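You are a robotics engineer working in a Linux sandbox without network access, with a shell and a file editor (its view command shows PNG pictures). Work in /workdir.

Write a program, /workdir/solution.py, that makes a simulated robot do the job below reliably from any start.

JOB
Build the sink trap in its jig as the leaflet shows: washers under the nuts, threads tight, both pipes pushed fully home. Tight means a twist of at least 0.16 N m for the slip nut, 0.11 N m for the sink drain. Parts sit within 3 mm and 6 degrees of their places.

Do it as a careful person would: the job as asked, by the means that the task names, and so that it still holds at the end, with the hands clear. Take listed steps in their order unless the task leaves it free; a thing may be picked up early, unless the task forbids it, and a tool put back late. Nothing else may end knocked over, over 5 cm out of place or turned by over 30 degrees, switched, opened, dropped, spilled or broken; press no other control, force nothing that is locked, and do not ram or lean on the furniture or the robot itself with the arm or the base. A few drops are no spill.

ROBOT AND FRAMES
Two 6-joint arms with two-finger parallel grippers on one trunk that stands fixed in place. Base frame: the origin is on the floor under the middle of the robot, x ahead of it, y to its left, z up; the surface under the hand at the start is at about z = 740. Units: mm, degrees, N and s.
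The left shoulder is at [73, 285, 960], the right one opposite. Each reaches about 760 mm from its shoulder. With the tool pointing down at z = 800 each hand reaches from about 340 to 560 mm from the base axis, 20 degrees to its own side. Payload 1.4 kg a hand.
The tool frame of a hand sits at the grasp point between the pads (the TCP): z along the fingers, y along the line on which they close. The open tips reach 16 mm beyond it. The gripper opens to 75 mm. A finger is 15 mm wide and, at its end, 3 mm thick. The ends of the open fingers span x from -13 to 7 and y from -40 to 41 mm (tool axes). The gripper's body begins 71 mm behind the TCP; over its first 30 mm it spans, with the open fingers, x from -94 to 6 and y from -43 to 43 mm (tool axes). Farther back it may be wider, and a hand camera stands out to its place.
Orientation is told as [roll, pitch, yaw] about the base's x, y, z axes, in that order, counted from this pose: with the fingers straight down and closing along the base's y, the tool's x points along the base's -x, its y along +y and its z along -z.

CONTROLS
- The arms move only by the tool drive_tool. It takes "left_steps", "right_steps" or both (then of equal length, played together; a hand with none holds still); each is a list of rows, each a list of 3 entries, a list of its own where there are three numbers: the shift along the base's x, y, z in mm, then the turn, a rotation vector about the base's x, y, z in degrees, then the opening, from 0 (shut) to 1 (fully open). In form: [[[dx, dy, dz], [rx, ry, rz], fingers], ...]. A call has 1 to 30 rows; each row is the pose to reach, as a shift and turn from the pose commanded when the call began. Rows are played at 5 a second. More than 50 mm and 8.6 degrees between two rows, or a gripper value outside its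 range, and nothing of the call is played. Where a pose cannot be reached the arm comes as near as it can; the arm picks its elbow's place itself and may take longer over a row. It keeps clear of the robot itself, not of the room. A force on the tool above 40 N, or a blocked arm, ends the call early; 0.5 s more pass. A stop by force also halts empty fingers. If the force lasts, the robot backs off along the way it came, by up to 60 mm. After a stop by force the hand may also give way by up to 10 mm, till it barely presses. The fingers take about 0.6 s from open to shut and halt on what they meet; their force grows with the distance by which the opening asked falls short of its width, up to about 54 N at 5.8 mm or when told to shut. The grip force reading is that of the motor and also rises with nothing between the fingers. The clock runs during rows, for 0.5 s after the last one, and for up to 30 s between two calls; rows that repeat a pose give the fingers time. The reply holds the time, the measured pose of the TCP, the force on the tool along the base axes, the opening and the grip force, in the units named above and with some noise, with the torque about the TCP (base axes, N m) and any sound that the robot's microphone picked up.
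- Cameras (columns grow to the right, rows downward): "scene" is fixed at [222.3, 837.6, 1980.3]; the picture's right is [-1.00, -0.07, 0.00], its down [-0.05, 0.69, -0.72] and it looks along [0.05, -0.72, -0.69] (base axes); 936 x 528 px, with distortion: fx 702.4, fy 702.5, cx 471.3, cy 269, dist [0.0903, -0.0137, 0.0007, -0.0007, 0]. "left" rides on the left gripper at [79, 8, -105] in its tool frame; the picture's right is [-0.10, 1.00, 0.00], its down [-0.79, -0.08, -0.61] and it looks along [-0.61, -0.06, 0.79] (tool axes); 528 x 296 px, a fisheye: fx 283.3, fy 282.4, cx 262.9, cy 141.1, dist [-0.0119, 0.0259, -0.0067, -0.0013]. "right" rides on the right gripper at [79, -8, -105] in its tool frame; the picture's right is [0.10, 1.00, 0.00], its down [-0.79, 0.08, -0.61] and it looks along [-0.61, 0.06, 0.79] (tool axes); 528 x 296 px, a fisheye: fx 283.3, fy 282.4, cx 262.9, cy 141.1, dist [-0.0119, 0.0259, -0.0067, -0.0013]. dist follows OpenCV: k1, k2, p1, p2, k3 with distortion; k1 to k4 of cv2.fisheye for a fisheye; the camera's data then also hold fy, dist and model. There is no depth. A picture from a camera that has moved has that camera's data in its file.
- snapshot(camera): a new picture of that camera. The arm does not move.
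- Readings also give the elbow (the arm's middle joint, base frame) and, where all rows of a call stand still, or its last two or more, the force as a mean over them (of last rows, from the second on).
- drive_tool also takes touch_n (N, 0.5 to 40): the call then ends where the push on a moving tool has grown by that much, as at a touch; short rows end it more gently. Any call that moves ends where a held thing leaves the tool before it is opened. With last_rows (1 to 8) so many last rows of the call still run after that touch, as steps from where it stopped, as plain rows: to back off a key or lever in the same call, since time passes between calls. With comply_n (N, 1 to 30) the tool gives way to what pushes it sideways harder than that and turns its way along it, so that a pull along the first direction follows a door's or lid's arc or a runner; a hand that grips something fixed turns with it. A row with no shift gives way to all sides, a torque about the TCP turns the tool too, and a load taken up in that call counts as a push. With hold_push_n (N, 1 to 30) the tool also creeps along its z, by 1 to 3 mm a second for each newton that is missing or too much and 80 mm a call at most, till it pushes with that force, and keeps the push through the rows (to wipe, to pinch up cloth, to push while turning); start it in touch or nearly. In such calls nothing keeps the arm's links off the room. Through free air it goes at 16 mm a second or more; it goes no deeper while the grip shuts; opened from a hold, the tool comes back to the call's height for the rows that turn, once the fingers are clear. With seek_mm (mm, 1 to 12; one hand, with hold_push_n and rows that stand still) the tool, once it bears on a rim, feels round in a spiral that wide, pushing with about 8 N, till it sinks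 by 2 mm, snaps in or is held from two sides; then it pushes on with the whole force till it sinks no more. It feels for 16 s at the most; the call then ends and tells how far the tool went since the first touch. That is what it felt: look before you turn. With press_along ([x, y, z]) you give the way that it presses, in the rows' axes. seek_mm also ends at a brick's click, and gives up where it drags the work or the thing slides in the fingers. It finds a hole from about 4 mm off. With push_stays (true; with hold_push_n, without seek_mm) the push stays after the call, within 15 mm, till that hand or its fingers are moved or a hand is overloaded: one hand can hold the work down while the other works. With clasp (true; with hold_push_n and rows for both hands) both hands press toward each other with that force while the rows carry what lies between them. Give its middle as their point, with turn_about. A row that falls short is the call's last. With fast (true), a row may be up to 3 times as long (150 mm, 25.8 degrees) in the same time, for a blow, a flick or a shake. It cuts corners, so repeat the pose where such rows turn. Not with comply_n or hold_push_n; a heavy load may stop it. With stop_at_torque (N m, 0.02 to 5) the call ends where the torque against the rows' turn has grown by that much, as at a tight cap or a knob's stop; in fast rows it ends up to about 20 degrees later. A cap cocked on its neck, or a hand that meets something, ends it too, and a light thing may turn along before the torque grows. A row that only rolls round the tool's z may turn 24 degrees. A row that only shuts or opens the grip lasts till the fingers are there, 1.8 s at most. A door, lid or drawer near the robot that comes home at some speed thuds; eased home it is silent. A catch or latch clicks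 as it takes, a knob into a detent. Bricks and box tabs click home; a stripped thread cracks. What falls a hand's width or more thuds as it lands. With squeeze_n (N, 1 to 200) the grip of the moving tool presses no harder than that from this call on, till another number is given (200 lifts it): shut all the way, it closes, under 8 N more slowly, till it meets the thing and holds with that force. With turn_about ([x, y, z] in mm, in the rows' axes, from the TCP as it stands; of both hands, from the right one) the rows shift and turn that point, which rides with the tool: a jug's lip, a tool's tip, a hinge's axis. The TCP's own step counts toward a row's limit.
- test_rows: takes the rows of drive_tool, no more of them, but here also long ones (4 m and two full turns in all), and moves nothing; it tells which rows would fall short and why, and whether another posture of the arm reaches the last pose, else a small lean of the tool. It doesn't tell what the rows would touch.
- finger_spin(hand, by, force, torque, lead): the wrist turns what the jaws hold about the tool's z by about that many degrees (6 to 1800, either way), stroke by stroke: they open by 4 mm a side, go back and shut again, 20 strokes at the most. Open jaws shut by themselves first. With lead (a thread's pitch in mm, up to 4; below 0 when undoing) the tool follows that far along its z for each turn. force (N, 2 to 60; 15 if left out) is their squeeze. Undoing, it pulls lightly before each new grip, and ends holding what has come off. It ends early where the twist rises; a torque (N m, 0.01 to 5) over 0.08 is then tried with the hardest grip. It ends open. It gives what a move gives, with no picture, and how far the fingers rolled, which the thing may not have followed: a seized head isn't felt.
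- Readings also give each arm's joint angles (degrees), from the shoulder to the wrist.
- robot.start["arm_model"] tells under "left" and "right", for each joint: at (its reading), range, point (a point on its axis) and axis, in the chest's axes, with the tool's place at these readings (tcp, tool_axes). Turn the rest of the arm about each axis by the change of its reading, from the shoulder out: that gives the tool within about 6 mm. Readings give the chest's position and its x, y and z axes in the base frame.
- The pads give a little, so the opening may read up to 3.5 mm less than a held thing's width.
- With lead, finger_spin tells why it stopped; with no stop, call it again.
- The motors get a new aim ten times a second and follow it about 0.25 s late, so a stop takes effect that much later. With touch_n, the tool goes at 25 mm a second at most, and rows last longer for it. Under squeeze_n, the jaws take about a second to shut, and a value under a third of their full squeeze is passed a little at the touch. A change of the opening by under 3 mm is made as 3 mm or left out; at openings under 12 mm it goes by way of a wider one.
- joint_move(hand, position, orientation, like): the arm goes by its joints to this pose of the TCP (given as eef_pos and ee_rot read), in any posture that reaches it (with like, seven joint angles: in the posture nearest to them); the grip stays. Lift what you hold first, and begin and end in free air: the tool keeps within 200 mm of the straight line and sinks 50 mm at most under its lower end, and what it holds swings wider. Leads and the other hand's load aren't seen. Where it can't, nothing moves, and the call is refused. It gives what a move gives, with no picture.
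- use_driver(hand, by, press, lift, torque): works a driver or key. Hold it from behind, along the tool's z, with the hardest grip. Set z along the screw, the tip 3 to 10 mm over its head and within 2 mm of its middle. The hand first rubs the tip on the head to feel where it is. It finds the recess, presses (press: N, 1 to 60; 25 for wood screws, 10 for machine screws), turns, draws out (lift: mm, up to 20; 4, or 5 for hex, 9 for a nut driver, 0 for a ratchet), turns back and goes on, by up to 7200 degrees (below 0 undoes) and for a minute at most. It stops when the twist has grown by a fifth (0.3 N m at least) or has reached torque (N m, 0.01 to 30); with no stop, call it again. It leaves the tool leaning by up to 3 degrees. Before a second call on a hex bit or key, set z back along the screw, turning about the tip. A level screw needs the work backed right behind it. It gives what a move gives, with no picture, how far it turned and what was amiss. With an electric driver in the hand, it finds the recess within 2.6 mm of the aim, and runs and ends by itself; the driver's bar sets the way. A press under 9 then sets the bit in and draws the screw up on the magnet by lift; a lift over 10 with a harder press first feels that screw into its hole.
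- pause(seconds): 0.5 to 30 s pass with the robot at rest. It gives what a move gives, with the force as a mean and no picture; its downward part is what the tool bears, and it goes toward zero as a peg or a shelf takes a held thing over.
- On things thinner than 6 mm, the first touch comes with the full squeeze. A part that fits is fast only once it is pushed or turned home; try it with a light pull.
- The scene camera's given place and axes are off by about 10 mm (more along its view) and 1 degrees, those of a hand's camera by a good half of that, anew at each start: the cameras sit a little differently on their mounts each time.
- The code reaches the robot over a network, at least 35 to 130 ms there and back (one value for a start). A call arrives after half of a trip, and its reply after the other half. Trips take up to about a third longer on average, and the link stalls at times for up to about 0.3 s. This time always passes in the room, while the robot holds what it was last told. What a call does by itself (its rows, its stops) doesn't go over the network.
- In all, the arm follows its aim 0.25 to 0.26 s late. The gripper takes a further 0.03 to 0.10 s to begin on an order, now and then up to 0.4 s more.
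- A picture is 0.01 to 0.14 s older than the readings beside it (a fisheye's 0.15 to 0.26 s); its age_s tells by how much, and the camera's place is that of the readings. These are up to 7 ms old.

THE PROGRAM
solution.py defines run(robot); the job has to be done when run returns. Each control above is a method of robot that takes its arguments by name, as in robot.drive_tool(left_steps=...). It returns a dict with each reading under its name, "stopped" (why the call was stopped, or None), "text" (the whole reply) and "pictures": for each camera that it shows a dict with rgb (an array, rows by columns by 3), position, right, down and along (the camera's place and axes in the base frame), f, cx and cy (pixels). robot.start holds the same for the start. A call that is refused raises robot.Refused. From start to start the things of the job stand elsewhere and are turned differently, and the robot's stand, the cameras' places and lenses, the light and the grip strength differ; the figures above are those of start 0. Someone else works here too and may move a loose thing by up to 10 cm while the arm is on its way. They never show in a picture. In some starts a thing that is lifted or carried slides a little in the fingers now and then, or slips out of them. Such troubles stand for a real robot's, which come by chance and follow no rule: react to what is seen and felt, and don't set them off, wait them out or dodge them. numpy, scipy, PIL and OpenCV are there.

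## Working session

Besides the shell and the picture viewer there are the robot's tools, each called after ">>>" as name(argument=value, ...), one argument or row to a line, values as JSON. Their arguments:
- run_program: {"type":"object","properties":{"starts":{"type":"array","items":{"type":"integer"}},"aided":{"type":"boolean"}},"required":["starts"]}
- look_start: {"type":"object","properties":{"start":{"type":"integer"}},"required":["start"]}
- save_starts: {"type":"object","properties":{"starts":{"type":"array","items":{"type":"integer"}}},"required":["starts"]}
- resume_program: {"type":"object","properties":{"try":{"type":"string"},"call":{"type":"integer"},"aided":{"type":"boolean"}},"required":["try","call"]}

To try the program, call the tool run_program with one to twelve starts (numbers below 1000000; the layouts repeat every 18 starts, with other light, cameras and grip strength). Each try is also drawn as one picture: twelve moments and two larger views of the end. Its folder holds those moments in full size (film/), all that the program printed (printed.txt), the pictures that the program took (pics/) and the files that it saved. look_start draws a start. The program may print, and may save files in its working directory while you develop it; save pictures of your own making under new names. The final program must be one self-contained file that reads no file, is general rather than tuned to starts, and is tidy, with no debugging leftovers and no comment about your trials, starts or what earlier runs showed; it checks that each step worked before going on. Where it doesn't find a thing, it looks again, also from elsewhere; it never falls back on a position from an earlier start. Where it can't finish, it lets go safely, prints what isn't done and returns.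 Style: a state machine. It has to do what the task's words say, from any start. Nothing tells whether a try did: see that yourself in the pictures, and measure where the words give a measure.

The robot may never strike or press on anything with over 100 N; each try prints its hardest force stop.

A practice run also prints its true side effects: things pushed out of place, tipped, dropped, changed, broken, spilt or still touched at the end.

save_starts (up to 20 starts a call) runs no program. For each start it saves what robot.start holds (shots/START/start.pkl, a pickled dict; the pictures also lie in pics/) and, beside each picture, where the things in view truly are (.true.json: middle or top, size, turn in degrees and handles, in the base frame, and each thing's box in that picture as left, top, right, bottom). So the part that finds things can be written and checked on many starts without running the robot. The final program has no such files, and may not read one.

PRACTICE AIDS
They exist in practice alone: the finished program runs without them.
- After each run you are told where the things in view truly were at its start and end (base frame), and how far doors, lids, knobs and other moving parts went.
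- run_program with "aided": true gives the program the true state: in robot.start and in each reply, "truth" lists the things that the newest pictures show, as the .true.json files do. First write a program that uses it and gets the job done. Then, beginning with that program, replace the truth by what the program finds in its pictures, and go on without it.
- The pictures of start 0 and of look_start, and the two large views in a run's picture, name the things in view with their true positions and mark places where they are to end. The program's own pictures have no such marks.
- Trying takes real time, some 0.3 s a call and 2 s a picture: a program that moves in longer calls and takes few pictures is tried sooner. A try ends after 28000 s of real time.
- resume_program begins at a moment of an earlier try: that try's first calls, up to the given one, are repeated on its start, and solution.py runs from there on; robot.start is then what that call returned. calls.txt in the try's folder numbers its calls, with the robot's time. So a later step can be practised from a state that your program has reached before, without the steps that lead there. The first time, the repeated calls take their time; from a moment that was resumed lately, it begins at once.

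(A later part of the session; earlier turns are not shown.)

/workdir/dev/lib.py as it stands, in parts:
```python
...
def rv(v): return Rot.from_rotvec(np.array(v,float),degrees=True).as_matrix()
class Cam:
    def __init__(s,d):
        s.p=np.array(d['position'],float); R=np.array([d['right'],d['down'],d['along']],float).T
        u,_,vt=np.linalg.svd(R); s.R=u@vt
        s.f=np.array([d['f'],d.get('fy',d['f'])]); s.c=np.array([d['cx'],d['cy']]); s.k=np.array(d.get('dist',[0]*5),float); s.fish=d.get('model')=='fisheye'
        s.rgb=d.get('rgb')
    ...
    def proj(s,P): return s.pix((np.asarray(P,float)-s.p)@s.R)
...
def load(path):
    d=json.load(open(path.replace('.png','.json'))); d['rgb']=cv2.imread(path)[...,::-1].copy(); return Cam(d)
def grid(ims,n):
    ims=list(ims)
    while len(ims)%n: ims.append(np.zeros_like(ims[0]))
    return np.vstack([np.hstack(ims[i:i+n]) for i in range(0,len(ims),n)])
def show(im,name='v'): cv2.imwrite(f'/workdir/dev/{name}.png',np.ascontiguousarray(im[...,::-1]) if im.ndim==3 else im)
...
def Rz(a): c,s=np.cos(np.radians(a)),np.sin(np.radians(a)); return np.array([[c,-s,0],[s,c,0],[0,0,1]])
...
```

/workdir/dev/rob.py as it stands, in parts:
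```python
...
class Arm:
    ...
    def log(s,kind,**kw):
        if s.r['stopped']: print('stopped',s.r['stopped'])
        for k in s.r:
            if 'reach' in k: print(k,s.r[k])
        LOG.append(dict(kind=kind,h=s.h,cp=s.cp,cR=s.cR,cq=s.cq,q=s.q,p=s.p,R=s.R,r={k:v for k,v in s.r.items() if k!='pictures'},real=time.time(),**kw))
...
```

```bash
cd /workdir/dev; python3 -c "
from rob import *
import glob
np.set_printoptions(precision=2,suppress=True,linewidth=200)
L=pickle.load(open('../runs/006_start4/log.pkl','rb'))
for h in('left','right'):
  P=[l for l in L if l['kind']=='pause' and l['h']==h]
  dq=np.array([b['q']-a['q'] for a,b in zip(P,P[1:])]); e=np.array([b['q']-b['cq'] for b in P[1:]])
  for j in range(6):
    print(h,j,'up',np.sort(e[dq[:,j]>.25,j]).round(1)); print('      dn',np.sort(e[dq[:,j]<-.25,j]).round(1))
for k in('path','pause','snap'):
  print(k,np.mean([b['real']-a['real'] for a,b in zip(L,L[1:]) if b['kind']==k]),np.mean([b['r']['time']-a['r']['time'] for a,b in zip(L,L[1:]) if b['kind']==k]))
S=[l for l in L if l['kind']=='snap']
show(grid([l['pic']['rgb'][::-1,::-1] for l in S[::4]],3))
"
```

```text
left 0 up [-0.3 -0.3 -0.2 -0.2 -0.2 -0.2 -0.2 -0.1 -0.1 -0.1 -0.1 -0.1 -0.1 -0.1 -0.  -0.   0.   0.1  0.1  0.2]
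      dn [-0.1  0.   0.   0.1  0.1  0.1  0.1  0.2  0.2  0.2  0.2  0.2  0.2  0.2  0.3  0.4  0.4]
left 1 up [-1.5 -1.4 -1.2 -1.2 -1.1 -1.1 -1.  -0.9 -0.9 -0.7 -0.7 -0.6]
      dn [-1.3 -1.2 -1.   0.7  0.8  0.8  1.   1.1  1.1  1.2  1.2  1.2  1.2  1.3  1.3]
left 2 up [-0.7 -0.7 -0.6 -0.5 -0.5 -0.1  0.   0.4  0.7  0.8  1.   1.2  1.3]
      dn [-0.   0.4  0.5  0.7  0.7  0.8  0.8  0.9  1.   1.1  1.2  1.2  1.3  1.4]
left 3 up [-1.1 -1.  -0.9 -0.9 -0.9 -0.8 -0.8 -0.6 -0.6 -0.5 -0.5 -0.5 -0.4 -0.3 -0.2  0. ]
      dn [-0.8 -0.7 -0.4 -0.4 -0.2  0.3  0.4  0.5  0.5  0.6  0.7  0.7  0.7  0.7  0.9  0.9  1.   1.2  1.3]
left 4 up [-1.  -0.9 -0.9 -0.8 -0.7 -0.7 -0.7 -0.7 -0.6 -0.6 -0.6 -0.6 -0.6 -0.6 -0.5 -0.3 -0.2]
      dn [0.5 0.5 0.5 0.5 0.6 0.6 0.7 0.7 0.7 0.7 0.7 0.8 0.8 0.9 0.9 1.1 1.2]
left 5 up [-0.7 -0.6 -0.5 -0.5 -0.5 -0.4 -0.4 -0.4 -0.4 -0.4 -0.4 -0.4 -0.4 -0.3 -0.3 -0.3 -0.3 -0.3  0. ]
      dn [0.3 0.4 0.5 0.5 0.5 0.5 0.5 0.5 0.5 0.6 0.6 0.6 0.7 0.7 0.7 0.7 0.8 0.8 0.9]
right 0 up [-0.5 -0.4 -0.4 -0.3 -0.2 -0.2 -0.2 -0.2 -0.2 -0.1 -0.1 -0.1 -0.1 -0.1 -0.1]
      dn [0.  0.  0.  0.  0.1 0.2 0.2 0.2 0.2 0.3 0.3 0.3 0.3 0.3 0.3 0.5]
right 1 up [-1.8 -1.7 -1.6 -1.6 -1.5 -1.4 -1.4 -1.4 -1.3 -1.3 -1.2 -1.1 -0.9]
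      dn [-1.9 -0.4  0.8  1.2  1.2  1.2  1.3  1.4  1.6  1.6  1.7]
right 2 up [-1.1 -1.1 -0.8 -0.5 -0.5 -0.5 -0.1  1.2  1.6]
      dn [0.5 0.5 0.6 0.8 0.9 1.  1.1 1.1 1.3 1.4 1.5 1.6 1.6 1.8 2.1]
right 3 up [-1.2 -1.2 -1.2 -1.1 -0.9 -0.9 -0.8 -0.8 -0.7 -0.7 -0.6 -0.6 -0.6 -0.6 -0.5 -0.5 -0.5 -0.4]
      dn [-1.1 -1.1 -0.1  0.2  0.2  0.3  0.3  0.5  0.5  0.6  0.6  0.7  0.8  0.8  0.8  0.9  1.1  1.1]
right 4 up [-1.1 -1.1 -1.  -0.9 -0.8 -0.7 -0.7 -0.7 -0.7 -0.6 -0.6 -0.6 -0.5 -0.5 -0.5]
      dn [-0.8  0.5  0.5  0.6  0.6  0.6  0.6  0.7  0.7  0.7  0.7  0.7  0.7  0.7  0.8  0.8  1.   1.1]
right 5 up [-0.8 -0.8 -0.8 -0.7 -0.7 -0.7 -0.6 -0.6 -0.6 -0.6 -0.6 -0.5 -0.5 -0.5 -0.5 -0.5 -0.3]
      dn [0.3 0.4 0.4 0.4 0.4 0.5 0.5 0.5 0.5 0.5 0.6 0.6 0.6 0.6 0.6 0.6 0.6 0.7 0.7 0.8]
path 0.9444510382275249 1.5011627906976748
pause 0.7310561619021676 1.1068181818181813
snap 0.6702921837568283 0.0
```

View /workdir/dev/v.png

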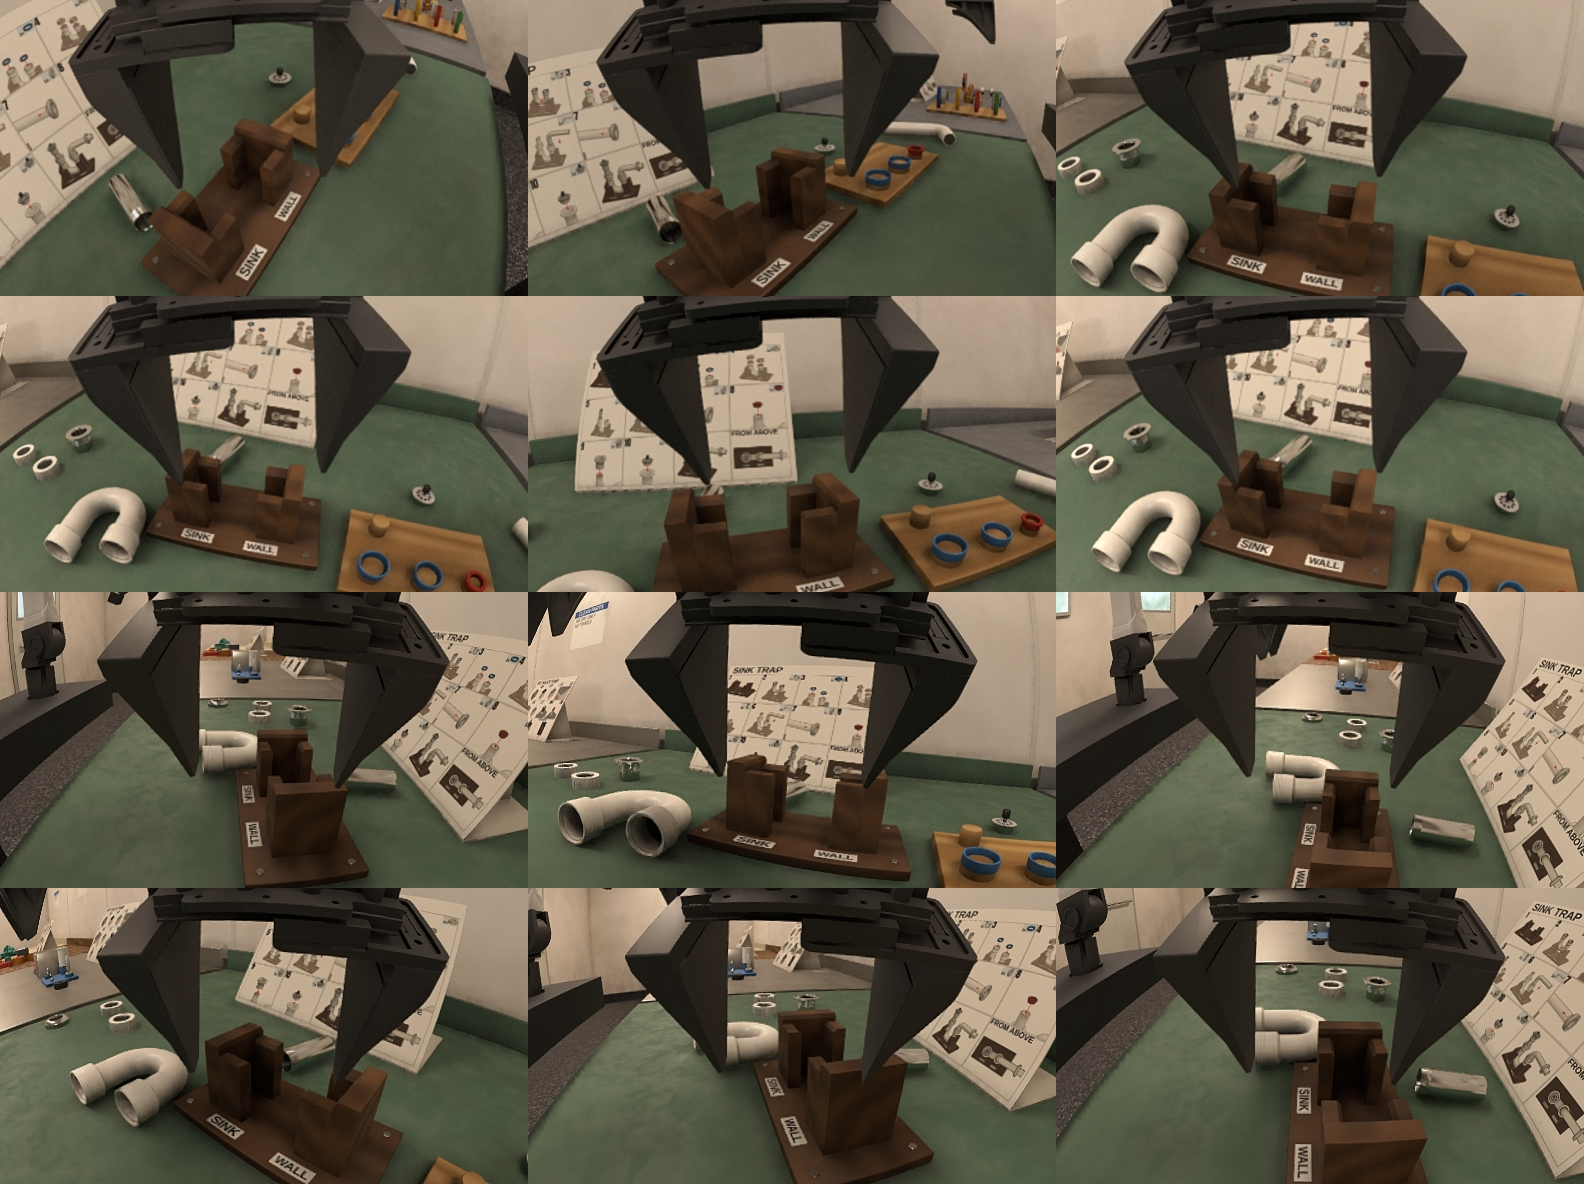

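```bash
cd /workdir/dev; cat >> lib.py <<'E'
def zoom(im,x0,y0,x1,y1,k=4,gain=1.,ticks=True,flip=True):
    """crop in upright (rotated 180) coordinates"""
    if flip: im=im[::-1,::-1]
    o=cv2.resize(np.ascontiguousarray(im[y0:y1,x0:x1]),None,fx=k,fy=k,interpolation=cv2.INTER_CUBIC)
    o=(255*np.clip(o/255.*gain,0,1)**.75).astype(np.uint8)
    if ticks:
        for x in range(-(-x0//20)*20,x1,20): cv2.putText(o,str(x),(int((x-x0+.5)*k)-10,18),0,.4,(255,255,0),1); cv2.line(o,(int((x-x0+.5)*k),0),(int((x-x0+.5)*k),6),(255,255,0))
        for y in range(-(-y0//20)*20,y1,20): cv2.putText(o,str(y),(8,int((y-y0+.5)*k)+4),0,.4,(255,255,0),1); cv2.line(o,(0,int((y-y0+.5)*k)),(6,int((y-y0+.5)*k)),(255,255,0))
    return o
E
python3 -c "
from rob import *
L=pickle.load(open('../runs/006_start4/log.pkl','rb'))
S=[l for l in L if l['kind']=='snap']
a=[zoom(S[i]['pic']['rgb'],x,106,x+240,296,3.5,1.6) for i,x in ((16,130),(36,160),(44,170),(12,110))]
show(grid(a,2))
"
```

```text
(no output)
```

View /workdir/dev/v.png

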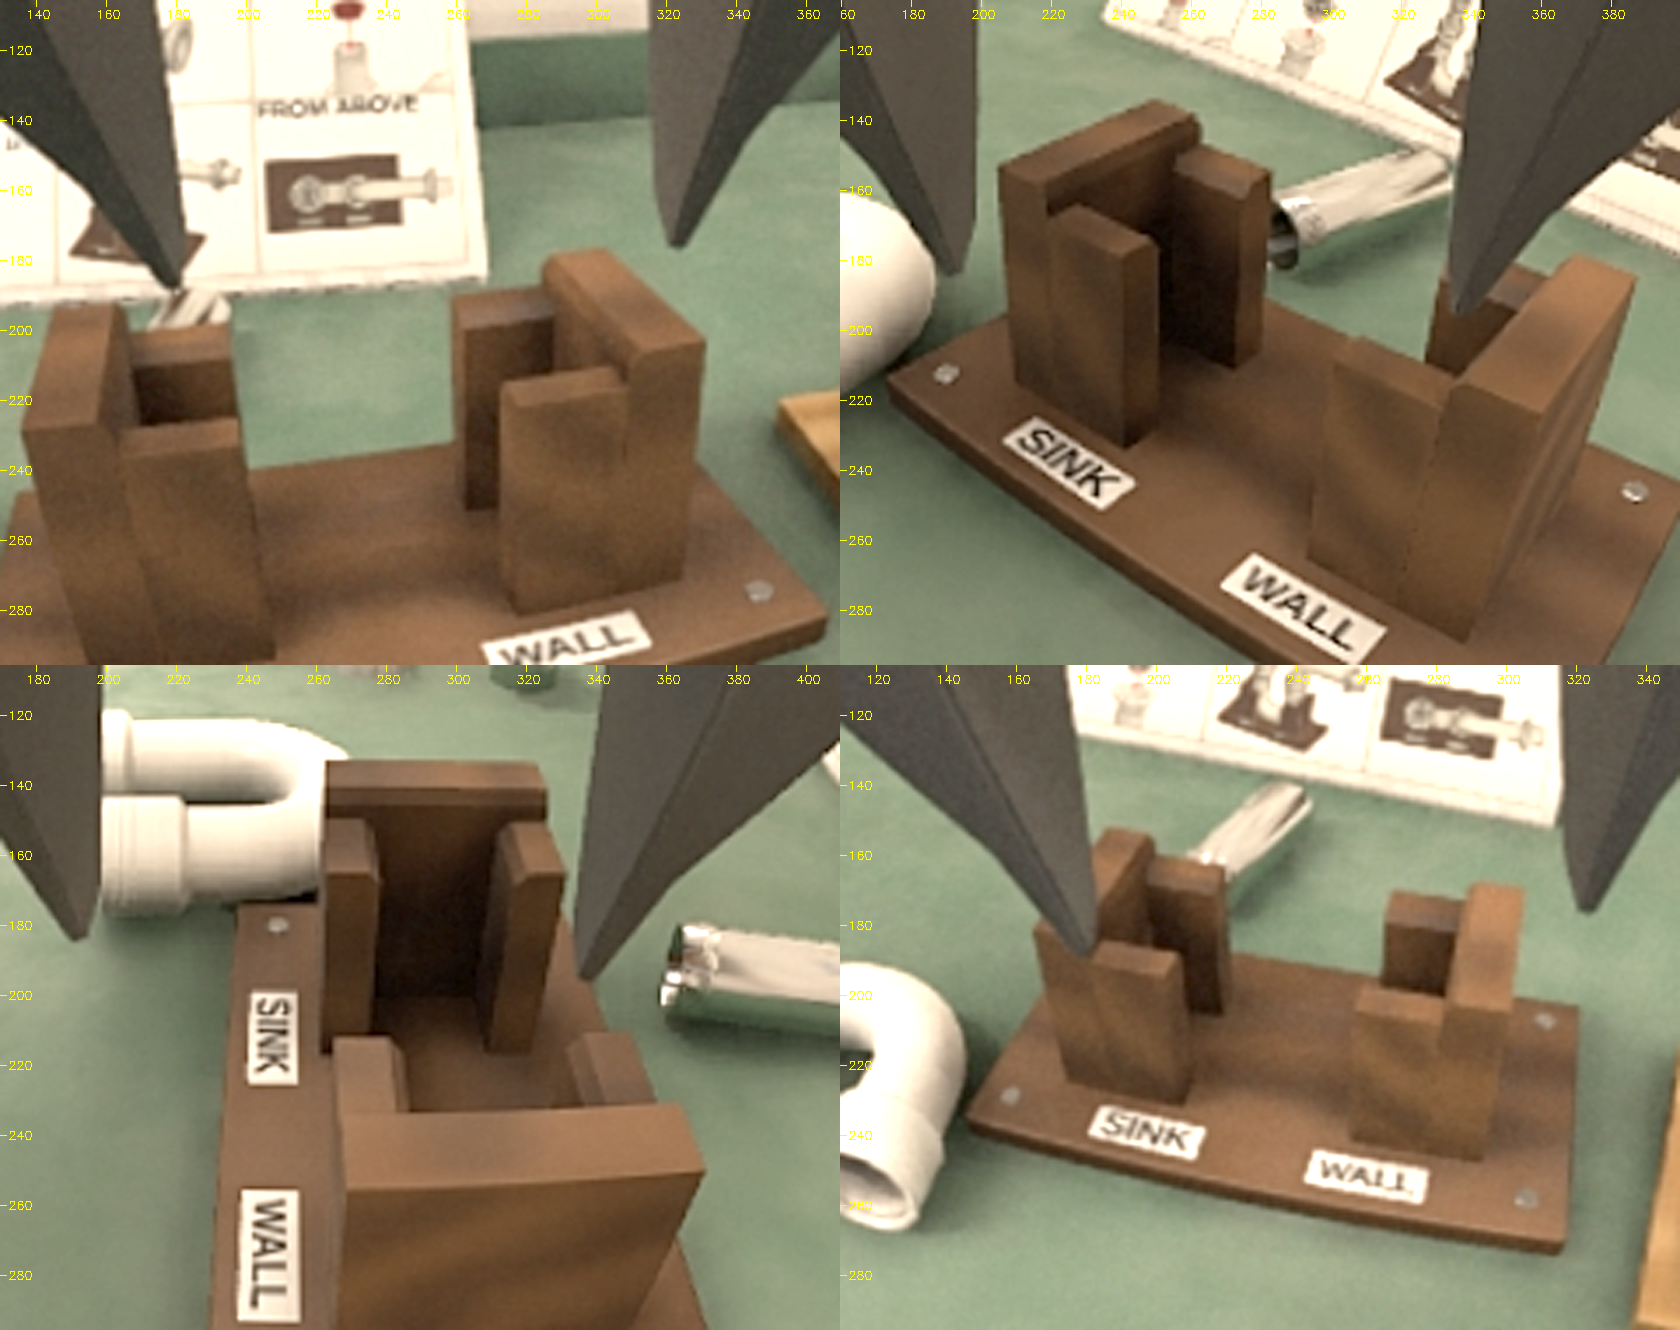

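```bash
cd /workdir/dev; cat > jig0.py <<'E'
from rob import *
from scipy.optimize import least_squares
np.set_printoptions(precision=2,suppress=True,linewidth=200)
L=pickle.load(open('../runs/006_start4/log.pkl','rb')); S=[l for l in L if l['kind']=='snap']
names='b t w1 hw zw c0 zc ci l0 l1 m0 m1'.split(); x0=[60,12,78,32,95,28,85,18,20,60,40,54]
O={36:(160,840,0,{'-a,-b,t':(889,378),'-w1,-hw,zw':(999,166),'-w1,hw,zw':(1157,100),'-w1,-hw,t':(1015,381),'-c0,-hw,t':(1126,448),'-c0,-hw,zc':(1123,257),'-c0,-ci,t':(1157,427),'-c0,ci,t':(1235,369),'-c0,hw,zc':(1270,168),'w1,-hw,zw':(1541,415),'w1,hw,zw':(1636,276),'w1,-hw,t':(1469,641),'c0,-hw,t':(1308,557),'c0,-hw,zc':(1335,358),
'l0,-m1,t':(1221,587),'l0,-m0,t':(1254,555),'l1,-m0,t':(1387,625),'l1,-m1,t':(1360,661),'-l1,-m1,t':(1003,440),'-l1,-m0,t':(1035,419),'-l0,-m0,t':(1136,484),'-l0,-m1,t':(1105,509)}),
12:(110,840,665,{'-a,-b,t':(966,1124),'a,-b,t':(1564,1240),'a,b,t':(1579,1008),'a,-b,0':(1562,1256),'w1,hw,zw':(1524,888),'w1,-hw,zw':(1513,1011),'w1,-hw,t':(1491,1163),'c0,-hw,t':(1351,1141),'c0,-hw,zc':(1353,1008),'-w1,-hw,t':(1061,1081),'-c0,-hw,t':(1185,1105),'-c0,-hw,zc':(1173,969),'-w1,hw,zw':(1102,828),
'-l1,-m1,t':(1088,1133),'-l1,-m0,t':(1103,1104),'-l0,-m0,t':(1205,1126),'-l0,-m1,t':(1196,1158),'l0,-m1,t':(1305,1182),'l0,-m0,t':(1311,1150),'l1,-m0,t':(1428,1168),'l1,-m1,t':(1426,1205)})}
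def res(x):
    d=dict(zip(names,x)); d['a']=110; r=[]
    for k,(i,(ox,px,py,pts)) in enumerate(O.items()):
        c=Cam(S[i]['pic']); v=x[12+6*k:18+6*k]; c.p=c.p+v[:3]; c.R=rv(v[3:])@c.R
        for e,(u,w) in pts.items():
            P=Rz(-90)@eval(e,d)+[512,77,740]
            r+=list(c.proj(P)-[527-((u-px+.5)/3.5-.5+ox),295-((w-py+.5)/3.5-.5+106)])
    return np.array(r)
s=least_squares(res,x0+[0]*12); print(dict(zip(names,s.x.round(1).tolist())),s.x[12:],s.fun.std())
E
python3 jig0.py; python3 -c "
from lib import *
ims=[cv2.imread(f'../shots/{s}/pics/000_{h}.png')[::-1,::-1,::-1] for h in('left','right') for s in range(18)]
o=[]
for h in(0,1):
  m=np.mean([cv2.Canny(cv2.GaussianBlur(i,(0,0),1),20,50) for i in ims[18*h:18*h+18]],0)
  o.append(np.dstack([np.clip(m*3,0,255)]*3).astype(np.uint8)[:220,40:480])
o+=[(255*(i[:220,40:480]/255.)**.5).astype(np.uint8) for i in (ims[5],ims[23])]
show(cv2.resize(grid(o,2),None,fx=2,fy=2,interpolation=cv2.INTER_CUBIC))
"
```

```text
{'b': 61.1, 't': 9.7, 'w1': 79.8, 'hw': 32.1, 'zw': 85.1, 'c0': 31.5, 'zc': 76.5, 'ci': 18.9, 'l0': 20.2, 'l1': 61.2, 'm0': 39.8, 'm1': 53.7} [ -7.64  -3.4    7.31   0.29   1.81  -1.22 -19.5  -20.58   1.41  -2.46  -4.75   2.57] 0.684223248064297
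```

View /workdir/dev/v.png

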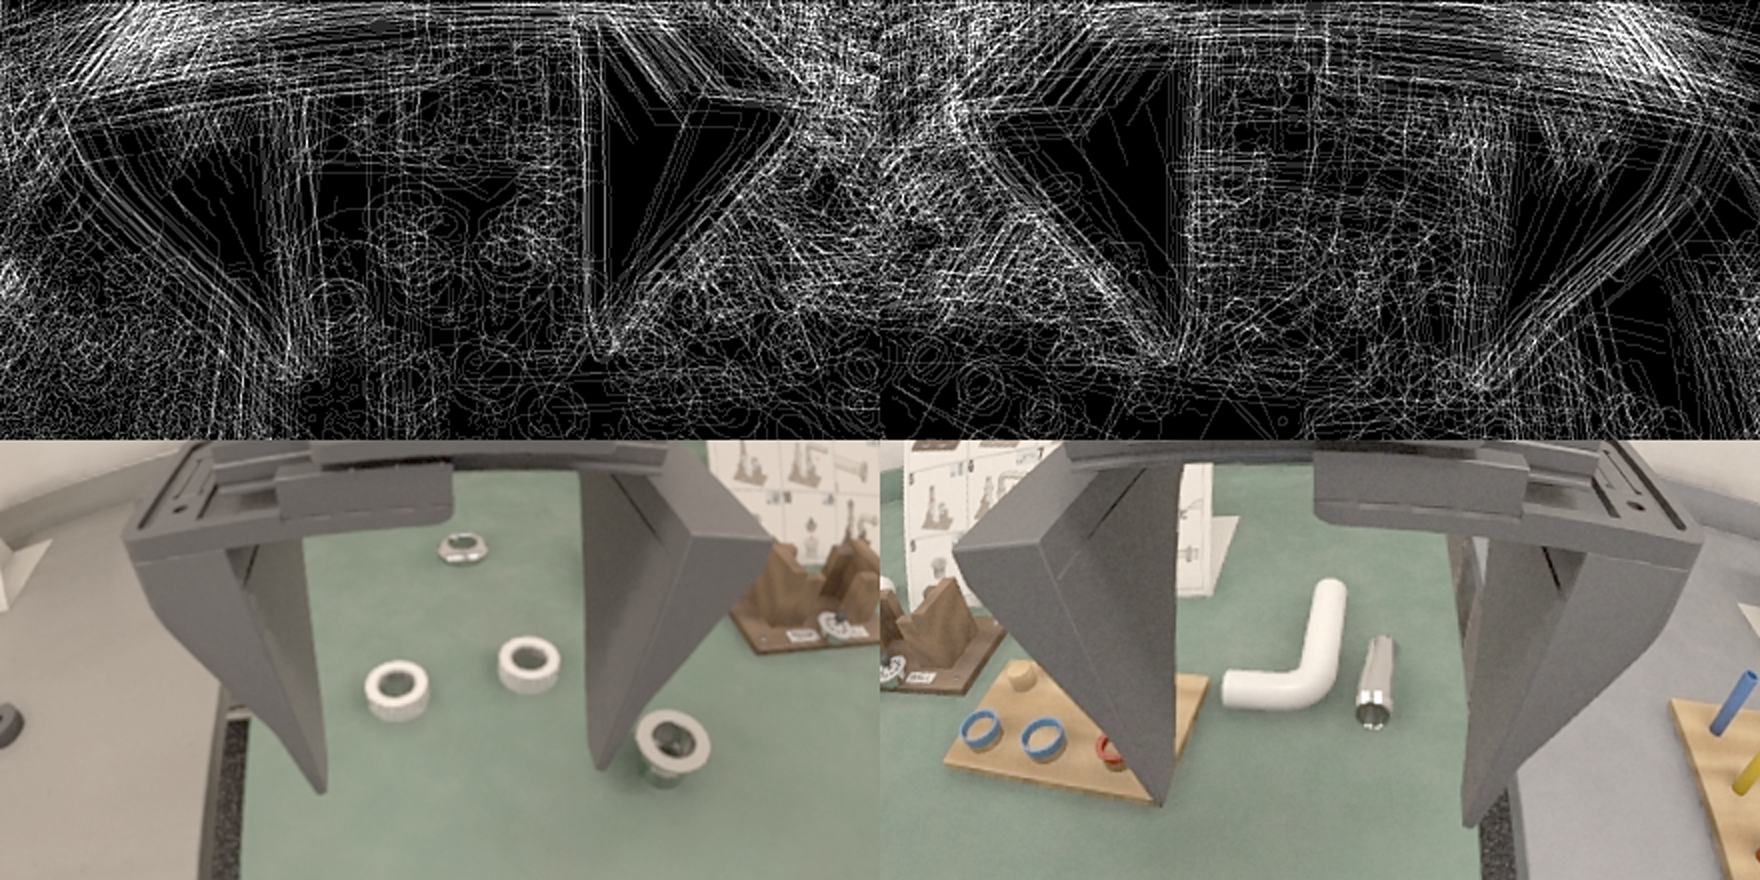

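```bash
mkdir -p /workdir/src; cd /workdir/src; cat > a_geom.py <<'E'
import cv2
import numpy as np
from scipy.optimize import least_squares
from scipy.spatial import ConvexHull
from scipy.spatial.transform import Rotation

cv2.setNumThreads(1)

# ---------------------------------------------------------------- geometry
# Lengths are mm, angles degrees, poses 4 x 4 matrices.

TABLE_Z = 740.0
UP = np.array([0.0, 0.0, 1.0])


def unit(v):
    v = np.asarray(v, float)
    return v / (np.linalg.norm(v, axis=-1, keepdims=True) + 1e-12)


def norm(v):
    return float(np.linalg.norm(v))


def wrap(angle):
    return (angle + 180.0) % 360.0 - 180.0


def heading(v):
    return float(np.degrees(np.arctan2(v[1], v[0])))


def angle_between(a, b):
    return float(np.degrees(np.arccos(np.clip(unit(a) @ unit(b), -1, 1))))


def shift(x, y=None, z=None):
    T = np.eye(4)
    T[:3, 3] = x if y is None else (x, y, z)
    return T


def axis_turn(i, j, angle):
    T = np.eye(4)
    T[i, i] = T[j, j] = np.cos(np.radians(angle))
    T[j, i] = np.sin(np.radians(angle))
    T[i, j] = -T[j, i]
    return T


def rot_x(angle):
    return axis_turn(1, 2, angle)


def rot_y(angle):
    return axis_turn(2, 0, angle)


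def rot_z(angle):
    return axis_turn(0, 1, angle)


def turn(vector):
    T = np.eye(4)
    T[:3, :3] = cv2.Rodrigues(np.radians(np.asarray(vector, float)))[0]
    return T


def turn_vector(T):
    return Rotation.from_matrix(T[:3, :3]).as_rotvec(degrees=True)


def nudge(v):
    """Pose from a shift (first three numbers) and a rotation vector (last three)."""
    T = turn(v[3:6])
    T[:3, 3] = v[:3]
    return T


def as_nudge(T):
    """Inverse of nudge, for turns well under 90 degrees."""
    v = np.array([T[2, 1] - T[1, 2], T[0, 2] - T[2, 0], T[1, 0] - T[0, 1]]) / 2
    s = np.sqrt(v @ v)
    if s > 1e-9:
        v *= np.arctan2(s, (T[0, 0] + T[1, 1] + T[2, 2] - 1) / 2) / s
    return np.concatenate([T[:3, 3], np.degrees(v)])


def inv(T):
    I = np.eye(4)
    I[:3, :3] = T[:3, :3].T
    I[:3, 3] = -T[:3, 3] @ T[:3, :3]
    return I


def apply(T, points):
    return np.asarray(points, float) @ T[:3, :3].T + T[:3, 3]


def about(point, T):
    """The turn T carried out about a point."""
    return shift(point) @ T @ shift(-np.asarray(point, float))


def swing(a, b):
    """The least turn that takes direction a to direction b."""
    axis = np.cross(unit(a), unit(b))
    if norm(axis) < 1e-9:
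        axis = np.cross(a, [1.0, 0.1, 0.0])
    return turn(unit(axis) * angle_between(a, b))


def difference(A, B):
    """Shift and rotation vector, in base axes, that lead from pose A to pose B."""
    return np.concatenate([B[:3, 3] - A[:3, 3], turn_vector(B @ inv(A))])


def displaced(T, v):
    moved = turn(v[3:6]) @ T
    moved[:3, 3] = T[:3, 3] + v[:3]
    return moved


def blend(A, B, share):
    return displaced(A, difference(A, B) * share)
E
cat > b_shapes.py <<'E'


# ---------------------------------------------------------------- solids
# A solid gives signed distances, and the edges that a camera at `eye` could see,
# as points with their tangents, all in its own frame.

def line_edge(a, b, step):
    a, b = np.array(a, float), np.array(b, float)
    n = max(1, int(round(norm(b - a) / step)))
    return a + (b - a) * ((np.arange(n) + 0.5) / n)[:, None], np.tile(unit(b - a), (n, 1))


def circle_edge(radius, z, step):
    a = np.linspace(0, 2 * np.pi, max(12, int(2 * np.pi * radius / step)), endpoint=False)
    c, s = np.cos(a), np.sin(a)
    return np.stack([radius * c, radius * s, z + 0 * a], 1), np.stack([-s, c, 0 * a], 1)


def join_edges(edges):
    edges = list(edges) + [(np.zeros((0, 3)), np.zeros((0, 3)))]
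    return np.concatenate([e[0] for e in edges]), np.concatenate([e[1] for e in edges])


class Box:
    def __init__(self, low, high):
        low, high = np.minimum(low, high), np.maximum(low, high)
        self.middle, self.half = (low + high) / 2, (high - low) / 2

    def distance(self, P):
        d = np.abs(P - self.middle) - self.half
        x, y, z = d[..., 0], d[..., 1], d[..., 2]
        outside = np.sqrt(np.maximum(x, 0) ** 2 + np.maximum(y, 0) ** 2 + np.maximum(z, 0) ** 2)
        return outside + np.minimum(np.maximum(np.maximum(x, y), z), 0)

    def edges(self, eye, step):
        return join_edges([])


class Lines:
    """Straight edges without a body of their own."""

    def __init__(self, *polylines):
        self.pairs = [(a, b) for line in polylines for a, b in zip(line, line[1:])]

    def distance(self, P):
        return 1e3

    def edges(self, eye, step):
        return join_edges(line_edge(a, b, step) for a, b in self.pairs)


class Turned:
    """A solid of revolution about z; the profile runs anticlockwise in (r, z)."""
    CELL, RIM = 0.1, 12.0

    def __init__(self, profile, rings):
        self.profile, self.rings = np.array(profile, float), rings
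        self.low = np.array([0.0, self.profile[:, 1].min() - self.RIM])
        self.high = self.profile.max(0) + self.RIM
        width, height = ((self.high - self.low) / self.CELL).astype(int) + 1
        whole = self.profile.copy()
        whole[whole[:, 0] == 0, 0] = -1
        mask = np.zeros((height, width), np.uint8)
        cv2.fillPoly(mask, [np.round((whole - self.low) / self.CELL).astype(np.int32)], 1)
        self.field = self.CELL * (cv2.distanceTransform(1 - mask, cv2.DIST_L2, 5)
                                  - cv2.distanceTransform(mask, cv2.DIST_L2, 5))

    def distance(self, P):
        r, z = np.hypot(P[..., 0], P[..., 1]), P[..., 2]
        rc, zc = np.minimum(r, self.high[0] - self.CELL), np.clip(z, self.low[1], self.high[1] - self.CELL)
        d = self.field[((zc - self.low[1]) / self.CELL + 0.5).astype(int), (rc / self.CELL + 0.5).astype(int)]
        return d + np.hypot(r - rc, z - zc)

    def edges(self, eye, step):
        edges = [circle_edge(r, z, step) for r, z in self.rings]
        away, facing = np.hypot(eye[0], eye[1]) + 1e-9, np.arctan2(eye[1], eye[0])
        for (r0, z0), (r1, z1) in zip(self.profile, np.roll(self.profile, -1, 0)):
            if z1 - z0 < 1.0:
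                continue
            cosine = (r0 - (r1 - r0) / (z1 - z0) * (z0 - eye[2])) / away
            if abs(cosine) < 1:
                for a in (facing - np.arccos(cosine), facing + np.arccos(cosine)):
                    c, s = np.cos(a), np.sin(a)
                    edges.append(line_edge((r0 * c, r0 * s, z0), (r1 * c, r1 * s, z1), step))
        return join_edges(edges)


class Elbow:
    """A piece of tube bent about z, from angle 0 to `sweep`."""

    def __init__(self, bend, radius, sweep):
        self.bend, self.radius, self.sweep = bend, radius, np.radians(sweep)

    def distance(self, P):
        x, y = P[..., 0], P[..., 1]
        beyond = np.maximum(-y, y * np.cos(self.sweep) - x * np.sin(self.sweep))
        return np.maximum(np.hypot(np.hypot(x, y) - self.bend, P[..., 2]) - self.radius, beyond)

    def edges(self, eye, step):
        n = max(4, int(self.bend * self.sweep / step))
        a = (np.arange(n + 1) + 0.5) * self.sweep / (n + 1)
        out = np.stack([np.cos(a), np.sin(a), 0 * a], 1)
        u, v = out @ eye - self.bend, eye[2]
        cosine = self.radius / np.hypot(u, v)
        edges = []
        for side in (-1, 1):
            b = np.arctan2(v, u) + side * np.arccos(np.minimum(cosine, 1))
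            P = out * (self.bend + self.radius * np.cos(b))[:, None] + UP * (self.radius * np.sin(b))[:, None]
            smooth = (cosine < 0.8) & (np.linalg.norm(np.gradient(P, axis=0), axis=1) < 2.5 * step)
            edges.append((P[smooth], unit(np.gradient(P, axis=0))[smooth]))
        return join_edges(edges)


class Shape:
    """Solids, each at its pose, within a bounding ball."""

    def __init__(self, solids, middle, radius, grain=0.8):
        self.solids = [s if isinstance(s, tuple) else (s, None) for s in solids]
        self.middle, self.radius, self.grain = np.array(middle, float), radius, grain

    def distance(self, P):
        d = np.full(P.shape[:-1], 1e3)
        for solid, T in self.solids:
            d = np.minimum(d, solid.distance(P if T is None else apply(inv(T), P)))
        return d

    def edges(self, eye, step):
        edges = []
        for solid, T in self.solids:
            if T is None:
                edges.append(solid.edges(eye, step))
            else:
                P, along = solid.edges(apply(inv(T), eye), step)
                edges.append((apply(T, P), along @ T[:3, :3].T))
        return join_edges(edges)

    def hides(self, P, eye, margin=-0.25):
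        """Which of the points this shape hides from the eye."""
        ray, length = unit(eye - P), np.linalg.norm(eye - P, axis=1)
        nearest = np.einsum('ij,ij->i', self.middle - P, ray)
        chord = self.radius ** 2 - (np.sum((self.middle - P) ** 2, 1) - nearest ** 2)
        half = np.sqrt(np.maximum(chord, 0))
        t, end = np.maximum(nearest - half, 0.6), np.minimum(nearest + half, length)
        hidden = np.zeros(len(P), bool)
        live = np.flatnonzero((chord > 0) & (t < end))
        strides = np.arange(6) * self.grain
        while len(live):
            d = self.distance(P[live, None] + ray[live, None] * (t[live, None] + strides)[..., None])
            hidden[live] = d.min(1) < margin
            t[live] += strides[-1] + np.maximum(d[:, -1] - margin, self.grain)
            live = live[~hidden[live] & (t[live] < end[live])]
        return hidden
E
cat > c_vision.py <<'E'


# ---------------------------------------------------------------- pictures and model fitting

class Picture:
    """One camera picture with its lens model and edge gradients."""

    def __init__(self, data):
        self.rgb = np.asarray(data['rgb'])
        self.height, self.width = self.rgb.shape[:2]
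        self.focal = np.array([data['f'], data.get('fy', data['f'])], float)
        self.centre = np.array([data['cx'], data['cy']], float)
        self.dist = np.array(data.get('dist', np.zeros(5)), float)
        self.fisheye = data.get('model') == 'fisheye'
        u, _, vt = np.linalg.svd(np.array([data['right'], data['down'], data['along']], float).T)
        self.told = shift(data['position'])
        self.told[:3, :3] = u @ vt
        self.pose = self.told
        self.free = np.zeros((self.height, self.width), bool)
        self.free[2:-2, 2:-2] = True
        self.slopes = None

    def project(self, X):
        """Pixels of points given in the camera's frame."""
        k = self.dist
        if self.fisheye:
            r = np.hypot(X[..., 0], X[..., 1]) + 1e-9
            t = np.minimum(np.arctan2(r, X[..., 2]), 1.3)
            s = t * t
            scale = t * (1 + s * (k[0] + s * (k[1] + s * (k[2] + s * k[3])))) / r
            return X[..., :2] * scale[..., None] * self.focal + self.centre
        depth = np.maximum(X[..., 2], 0.4 * np.hypot(X[..., 0], X[..., 1]) + 1e-6)
        x, y = X[..., 0] / depth, X[..., 1] / depth
        s = x * x + y * y
        g = 1 + s * (k[0] + s * (k[1] + s * k[4]))
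        return np.stack([x * g + 2 * k[2] * x * y + k[3] * (s + 2 * x * x),
                         y * g + k[2] * (s + 2 * y * y) + 2 * k[3] * x * y], -1) * self.focal + self.centre

    def pixels(self, P):
        return self.project(apply(inv(self.pose), P))

    def rays(self, uv):
        """Directions, in the camera's frame, through pixels."""
        uv = np.asarray(uv, float)
        K = np.array([[self.focal[0], 0, self.centre[0]], [0, self.focal[1], self.centre[1]], [0, 0, 1]])
        undistort = cv2.fisheye.undistortPoints if self.fisheye else cv2.undistortPoints
        n = undistort(uv.reshape(-1, 1, 2), K, self.dist).reshape(uv.shape)
        return unit(np.concatenate([n, np.ones(n.shape[:-1] + (1,))], -1))

    def on_level(self, uv, z):
        ray = self.rays(uv) @ self.pose[:3, :3].T
        return self.pose[:3, 3] + ray * ((z - self.pose[2, 3]) / np.minimum(ray[..., 2], -0.02))[..., None]

    def shows(self, uv):
        i = np.round(uv).astype(int)
        return self.free[np.clip(i[..., 1], 0, self.height - 1), np.clip(i[..., 0], 0, self.width - 1)]

    def gradients(self):
        """Slopes of brightness and of two colour contrasts, scaled by the local brightness."""
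        if self.slopes is None:
            rgb = self.rgb.astype(np.float32)
            grey = rgb.mean(2)
            colour = np.dstack([rgb[..., 0] - rgb[..., 1], 0.6 * (rgb[..., 2] - rgb[..., :2].mean(2))])
            layers = np.dstack([cv2.GaussianBlur(grey, (0, 0), 0.6), 1.6 * cv2.GaussianBlur(colour, (0, 0), 0.9)])
            self.slopes = (cv2.Scharr(layers, -1, 1, 0) / 32, cv2.Scharr(layers, -1, 0, 1) / 32,
                           cv2.GaussianBlur(grey, (0, 0), 4) + 0.3 * float(np.median(grey)) + 5)
        return self.slopes

    def edge_strength(self, uv, normal):
        """How strong an edge with these normals is at pixels uv (points by samples by 2)."""
        gx, gy, level = (sample(layer, uv) for layer in self.gradients())
        nx, ny = normal[:, 0, None, None], normal[:, 1, None, None]
        across, along = np.sum((gx * nx + gy * ny) ** 2, -1), np.sum((gy * nx - gx * ny) ** 2, -1)
        return np.sqrt(np.maximum(across - 2 * along, 0)), level


def sample(image, uv):
    uv = uv.astype(np.float32)
    return cv2.remap(image, uv[..., 0], uv[..., 1], cv2.INTER_LINEAR, borderMode=cv2.BORDER_REPLICATE)


class Outline:
    """The visible edges of a shape in one picture, to be matched with the picture's edges."""
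    FAINT, CLEAR = 0.012, 0.05

    def __init__(self, picture, shape, T, others=(), spacing=3.0, mask=True):
        """T is the shape's pose in the camera's frame; others are (shape, pose in that frame)."""
        self.picture = picture
        eye = inv(T)[:3, 3]
        P, along = shape.edges(eye, spacing * norm(eye - shape.middle) / picture.focal[0])
        uv = picture.project(apply(T, P))
        inside = np.all((uv > 2) & (uv < [picture.width - 3, picture.height - 3]), 1)
        self.masked = mask
        keep = (picture.shows(uv) if mask else inside) & (np.linalg.norm(np.cross(along, unit(eye - P)), axis=1) > 0.2)
        P, along = P[keep], along[keep]
        keep = ~shape.hides(P, eye)
        P, along = P[keep], along[keep]
        for other, U in others:
            keep = ~other.hides(apply(inv(U) @ T, P), inv(U)[:3, 3])
            P, along = P[keep], along[keep]
        self.points, self.along, self.count = P, along, len(P)

    def projected(self, T):
        uv = self.picture.project(apply(T, self.points))
        d = unit(self.picture.project(apply(T, self.points + 0.1 * self.along)) - uv)
        return uv, np.stack([d[:, 1], -d[:, 0]], 1)

    def match_at(self, T, offsets):
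        """Mean edge match (0 to 1) of the outline when shifted by each of the pixel offsets."""
        uv, normal = self.projected(T)
        every = max(1, self.count // 150)
        uv, normal = uv[::every, None] + offsets, normal[::every]
        strength, level = self.picture.edge_strength(uv, normal)
        match = np.clip((strength / level - 0.5 * self.FAINT) / self.CLEAR, 0, 1) ** 0.7
        return (np.where(self.picture.shows(uv), match, 0.15) if self.masked else match).mean(0)

    def seek(self, T, reach):
        """Find up to three picture edges near each outline point."""
        self.uv, self.normal = self.projected(T)
        steps = np.arange(-reach - 0.5, reach + 0.75, 0.5)
        spots = self.uv[:, None] + self.normal[:, None] * steps[:, None]
        side = np.stack([-self.normal[:, 1], self.normal[:, 0]], 1)[:, None]
        s, level = self.picture.edge_strength(spots, self.normal)
        s = (s + sum(self.picture.edge_strength(spots + k * side, self.normal)[0] for k in (-1.2, 1.2))) / 3
        a, b, c = s[:, :-2], s[:, 1:-1], s[:, 2:]
        peak = np.where((b > a) & (b >= c), b / level[:, 1:-1], 0)
        if self.masked:
            peak *= self.picture.shows(spots[:, 1:-1])
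        place = steps[1:-1] + 0.25 * (c - a) / np.maximum(2 * b - a - c, 1e-6)
        best = np.argsort(-peak, 1)[:, :3]
        peak, self.found = np.take_along_axis(peak, best, 1), np.take_along_axis(place, best, 1)
        self.worth = np.clip((peak - self.FAINT) / self.CLEAR, 0, 1) ** 0.7 * (0.4 + 0.6 * peak / (peak[:, :1] + 1e-9))

    def errors(self, T, scale):
        """Distance of each point from its best edge, and the weight of that match."""
        moved = np.sum((self.picture.project(apply(T, self.points)) - self.uv) * self.normal, 1)
        error = moved[:, None] - self.found
        weight = self.worth / (1 + (error / scale) ** 2) ** 2
        best = np.argmax(weight, 1)[:, None]
        return np.take_along_axis(error, best, 1)[:, 0], np.take_along_axis(weight, best, 1)[:, 0]

    def equations(self, T, scale):
        """Normal equations for a nudge of the shape in its own frame."""
        error, weight = self.errors(T, scale)
        X = apply(T, self.points)
        uv = self.picture.project(X)
        slope = np.stack([np.sum((self.picture.project(X + 0.01 * e) - uv) * self.normal, 1) for e in np.eye(3)], 1)
        slope = 100 * slope @ T[:3, :3]
        J = np.hstack([slope, np.radians(np.cross(self.points, slope))])
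        weight = weight / (1.3 * max(scale, 1.0)) ** 2
        return J.T @ (J * weight[:, None]), J.T @ (error * weight)

    def support(self, T):
        """Share of the outline that lies on picture edges."""
        if self.count < 8:
            return 0.0
        self.seek(T, 2)
        error, weight = self.errors(T, 1.5)
        return float(np.mean((np.abs(error) < 1.2) & (weight > 0.1)))


def fit(poses_of, outlines, spread, stages, x=None):
    """Find the numbers x, expected within `spread` of zero, for which poses_of(x) lays the outlines on the edges.

    Returns x and its information matrix.
    """
    prior = np.diag(1.0 / np.square(spread)) if np.ndim(spread) == 1 else spread
    x = np.zeros(len(prior)) if x is None else np.array(x, float)
    H = prior
    for reach in stages:
        poses = poses_of(x)
        chains = [np.zeros((6, len(x))) for _ in poses]
        for k in range(len(x)):
            for chain, T, U in zip(chains, poses, poses_of(x + 1e-3 * np.eye(len(x))[k])):
                chain[:, k] = 1e3 * as_nudge(inv(T) @ U)
        used = [i for i, outline in enumerate(outlines) if outline.count >= 8]
        for i in used:
            outlines[i].seek(poses[i], reach)
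        for scale in (0.7 * reach, 0.5 * reach, 0.4 * reach):
            H, g = prior.copy(), prior @ x
            for i in used:
                A, b = outlines[i].equations(poses[i], scale)
                H += chains[i].T @ A @ chains[i]
                g += chains[i].T @ b
            x = x - np.linalg.solve(H, g)
            poses = poses_of(x)
    return x, H


def pixel_offsets(radius, step):
    line = np.arange(-int(radius / step), int(radius / step) + 1) * step
    offsets = np.stack(np.meshgrid(line, line), -1).reshape(-1, 2).astype(float)
    return offsets[np.hypot(*offsets.T) <= radius + 1e-6]


def slid(outline, T, radius, count=1):
    """The best poses, best first, that result from sliding the outline over the picture by up to `radius` pixels."""
    offsets = pixel_offsets(radius, 1.5)
    match = outline.match_at(T, offsets) * (1 - 0.2 * (np.hypot(*offsets.T) / radius) ** 2)
    middle = outline.picture.project(apply(T, outline.points.mean(0)))
    poses = []
    for _ in range(count):
        best = offsets[np.argmax(match)]
        match[np.hypot(*(offsets - best).T) < 5] = -1
        poses.append(swing(*outline.picture.rays(np.array([middle, middle + best]))) @ T)
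    return poses
E
cd ../dev; cat > core.py <<'E'
import glob,os,pickle,json,time
for _f in sorted(glob.glob('/workdir/src/*.py')): exec(compile(open(_f).read(),_f,'exec'))
from lib import grid,show,zoom
np.set_printoptions(precision=2,suppress=True,linewidth=200)
def draw(pic,items,k=2,gain=1.,box=None,flip=True):
    """items: (outline, T) or (uv array, colour)"""
    im=cv2.resize(pic.rgb,None,fx=k,fy=k,interpolation=cv2.INTER_CUBIC)
    im=(255*np.clip(im/255.*gain,0,1)**.75).astype(np.uint8)
    for it in items:
        if isinstance(it[0],Outline):
            o,T=it
            if o.count<8: continue
            o.seek(T,2); e,w=o.errors(T,1.5); pts=zip(o.uv,[(0,255,0) if g else (255,0,0) for g in (abs(e)<1.2)&(w>.1)])
        else: pts=[(u,it[1]) for u in it[0]]
        for u,c in pts: cv2.circle(im,tuple(int(round(((a+.5)*k-.5)*16)) for a in u),14 if k>2 else 10,c,-1,cv2.LINE_AA,4)
    if box is not None:
        (cx,cy),w,h=box; x0=int(np.clip(cx-w/2,0,pic.width-w)); y0=int(np.clip(cy-h/2,0,pic.height-h)); im=im[y0*k:(y0+h)*k,x0*k:(x0+w)*k]
    return np.ascontiguousarray(im[::-1,::-1]) if flip and pic.fisheye else im
E
cat > jig1.py <<'E'
from core import *
L=pickle.load(open('../runs/006_start4/log.pkl','rb')); S=[l for l in L if l['kind']=='snap']
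D=dict(b=60,t=10,w1=78.5,hw=32,zw=84.5,c0=31,zc=76,ci=18.7,l0=20,l1=60,m0=39.5,m1=53,w0=58.7,ch=3.5)
def jig(b,t,w1,hw,zw,c0,zc,ci,l0,l1,m0,m1,w0,ch,a=110):
    def rect(x0,x1,y0,y1,z): return [(x0,y0,z),(x1,y0,z),(x1,y1,z),(x0,y1,z),(x0,y0,z)]
    so=[Box((-a,-b,0),(a,b,t))]; li=[rect(-a,a,-b,b,t),rect(-a,a,-b,b,0)]
    for s in(-1,1):
        so.append(Box((s*w0,-hw,t),(s*w1,hw,zw-ch*.6))); so.append(Box((s*(w0+ch),-hw,t),(s*w1,hw,zw)))
        li+=[rect(s*l0,s*l1,-m1,-m0,t),rect(s*(w0+ch),s*w1,-hw,hw,zw),[(s*w1,-hw,t),(s*w1,hw,t)]]
        for u in(-1,1):
            so.append(Box((s*c0,u*ci,t),(s*w1,u*hw,zc-ch*.6)))
            li+=[[(s*w1,u*hw,zw),(s*w1,u*hw,t),(s*c0,u*hw,t),(s*c0,u*hw,zc),(s*w0,u*hw,zc)],[(s*c0,u*hw,t),(s*c0,u*ci,t),(s*c0,u*ci,zc-ch)],[(s*c0,u*hw,zc),(s*c0,u*(ci+ch),zc)]]
    return Shape(so+[Lines(*li)],(0,0,30),130,1.5)
def mask(p,h):
    P=[[(60,0),(60,70),(120,140),(172,195),(188,192),(176,66),(240,56),(240,24),(308,24),(310,165),(318,183),(330,180),(418,58),(380,0)]] if h=='left' else [[(460,0),(452,70),(400,135),(342,203),(327,198),(334,72),(266,60),(266,26),(204,26),(204,170),(196,190),(184,186),(92,72),(125,0)]]
    m=np.zeros((296,528),np.uint8); cv2.fillPoly(m,[np.array(P[0])],1); p.free&=m[::-1,::-1]==0
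if __name__=='__main__':
  J=jig(**D); W=shift(505,70,740)@rot_z(-90); out=[]; Ts=[]; pics=[]
  for i,l in enumerate(S):
    t0=time.time(); p=Picture(l['pic']); mask(p,l['h']); T=inv(p.pose)@W; best=None
    o=Outline(p,J,T)
    for U in slid(o,T,40,3):
        for st in((10,8,6),(5,3,2)):
            o=Outline(p,J,U); x,H=fit(lambda x:[U@nudge(x)],[o],[20,20,20,5,5,5],st); U=U@nudge(x)
        s=o.support(U)
        if best is None or s>best[0]: best=(s,o,U)
    s,o,U=best; print(i,round(s,2),o.count,round(time.time()-t0,2),end=' | '); Ts.append(U); pics.append(p)
    out.append(draw(p,[(o,U)],2,1.3)[200:,200:850])
  show(grid(out[::5][:9],3))
  pickle.dump(Ts,open('jigT.pkl','wb'))
E
python3 jig1.py
```

```text
0 0.89 617 0.25 | 1 0.88 561 0.2 | 2 0.86 520 0.22 | 3 0.86 538 0.19 | 4 0.88 606 0.21 | 5 0.87 597 0.21 | 6 0.9 603 0.2 | 7 0.92 575 0.19 | 8 0.89 543 0.21 | 9 0.87 572 0.19 | 10 0.93 562 0.2 | 11 0.93 577 0.21 | 12 0.88 496 0.2 | 13 0.88 578 0.2 | 14 0.86 614 0.21 | 15 0.81 593 0.2 | 16 0.9 561 0.2 | 17 0.86 557 0.2 | 18 0.9 605 0.21 | 19 0.91 660 0.2 | 20 0.9 563 0.2 | 21 0.88 682 0.21 | 22 0.92 529 0.19 | 23 0.9 473 0.18 | 24 0.95 576 0.2 | 25 0.89 599 0.19 | 26 0.94 585 0.21 | 27 0.92 543 0.2 | 28 0.86 565 0.21 | 29 0.96 626 0.22 | 30 0.94 582 0.21 | 31 0.95 535 0.18 | 32 0.93 394 0.16 | 33 0.97 539 0.19 | 34 0.87 651 0.2 | 35 0.89 677 0.21 | 36 0.88 674 0.2 | 37 0.91 598 0.2 | 38 0.93 610 0.19 | 39 0.89 575 0.19 | 40 0.96 622 0.21 | 41 0.87 520 0.19 | 42 0.93 540 0.2 | 43 0.94 516 0.18 | 44 0.9 536 0.19 | 45 0.95 597 0.19 | 46 0.96 584 0.21 | 47 0.95 507 0.19 | 
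```

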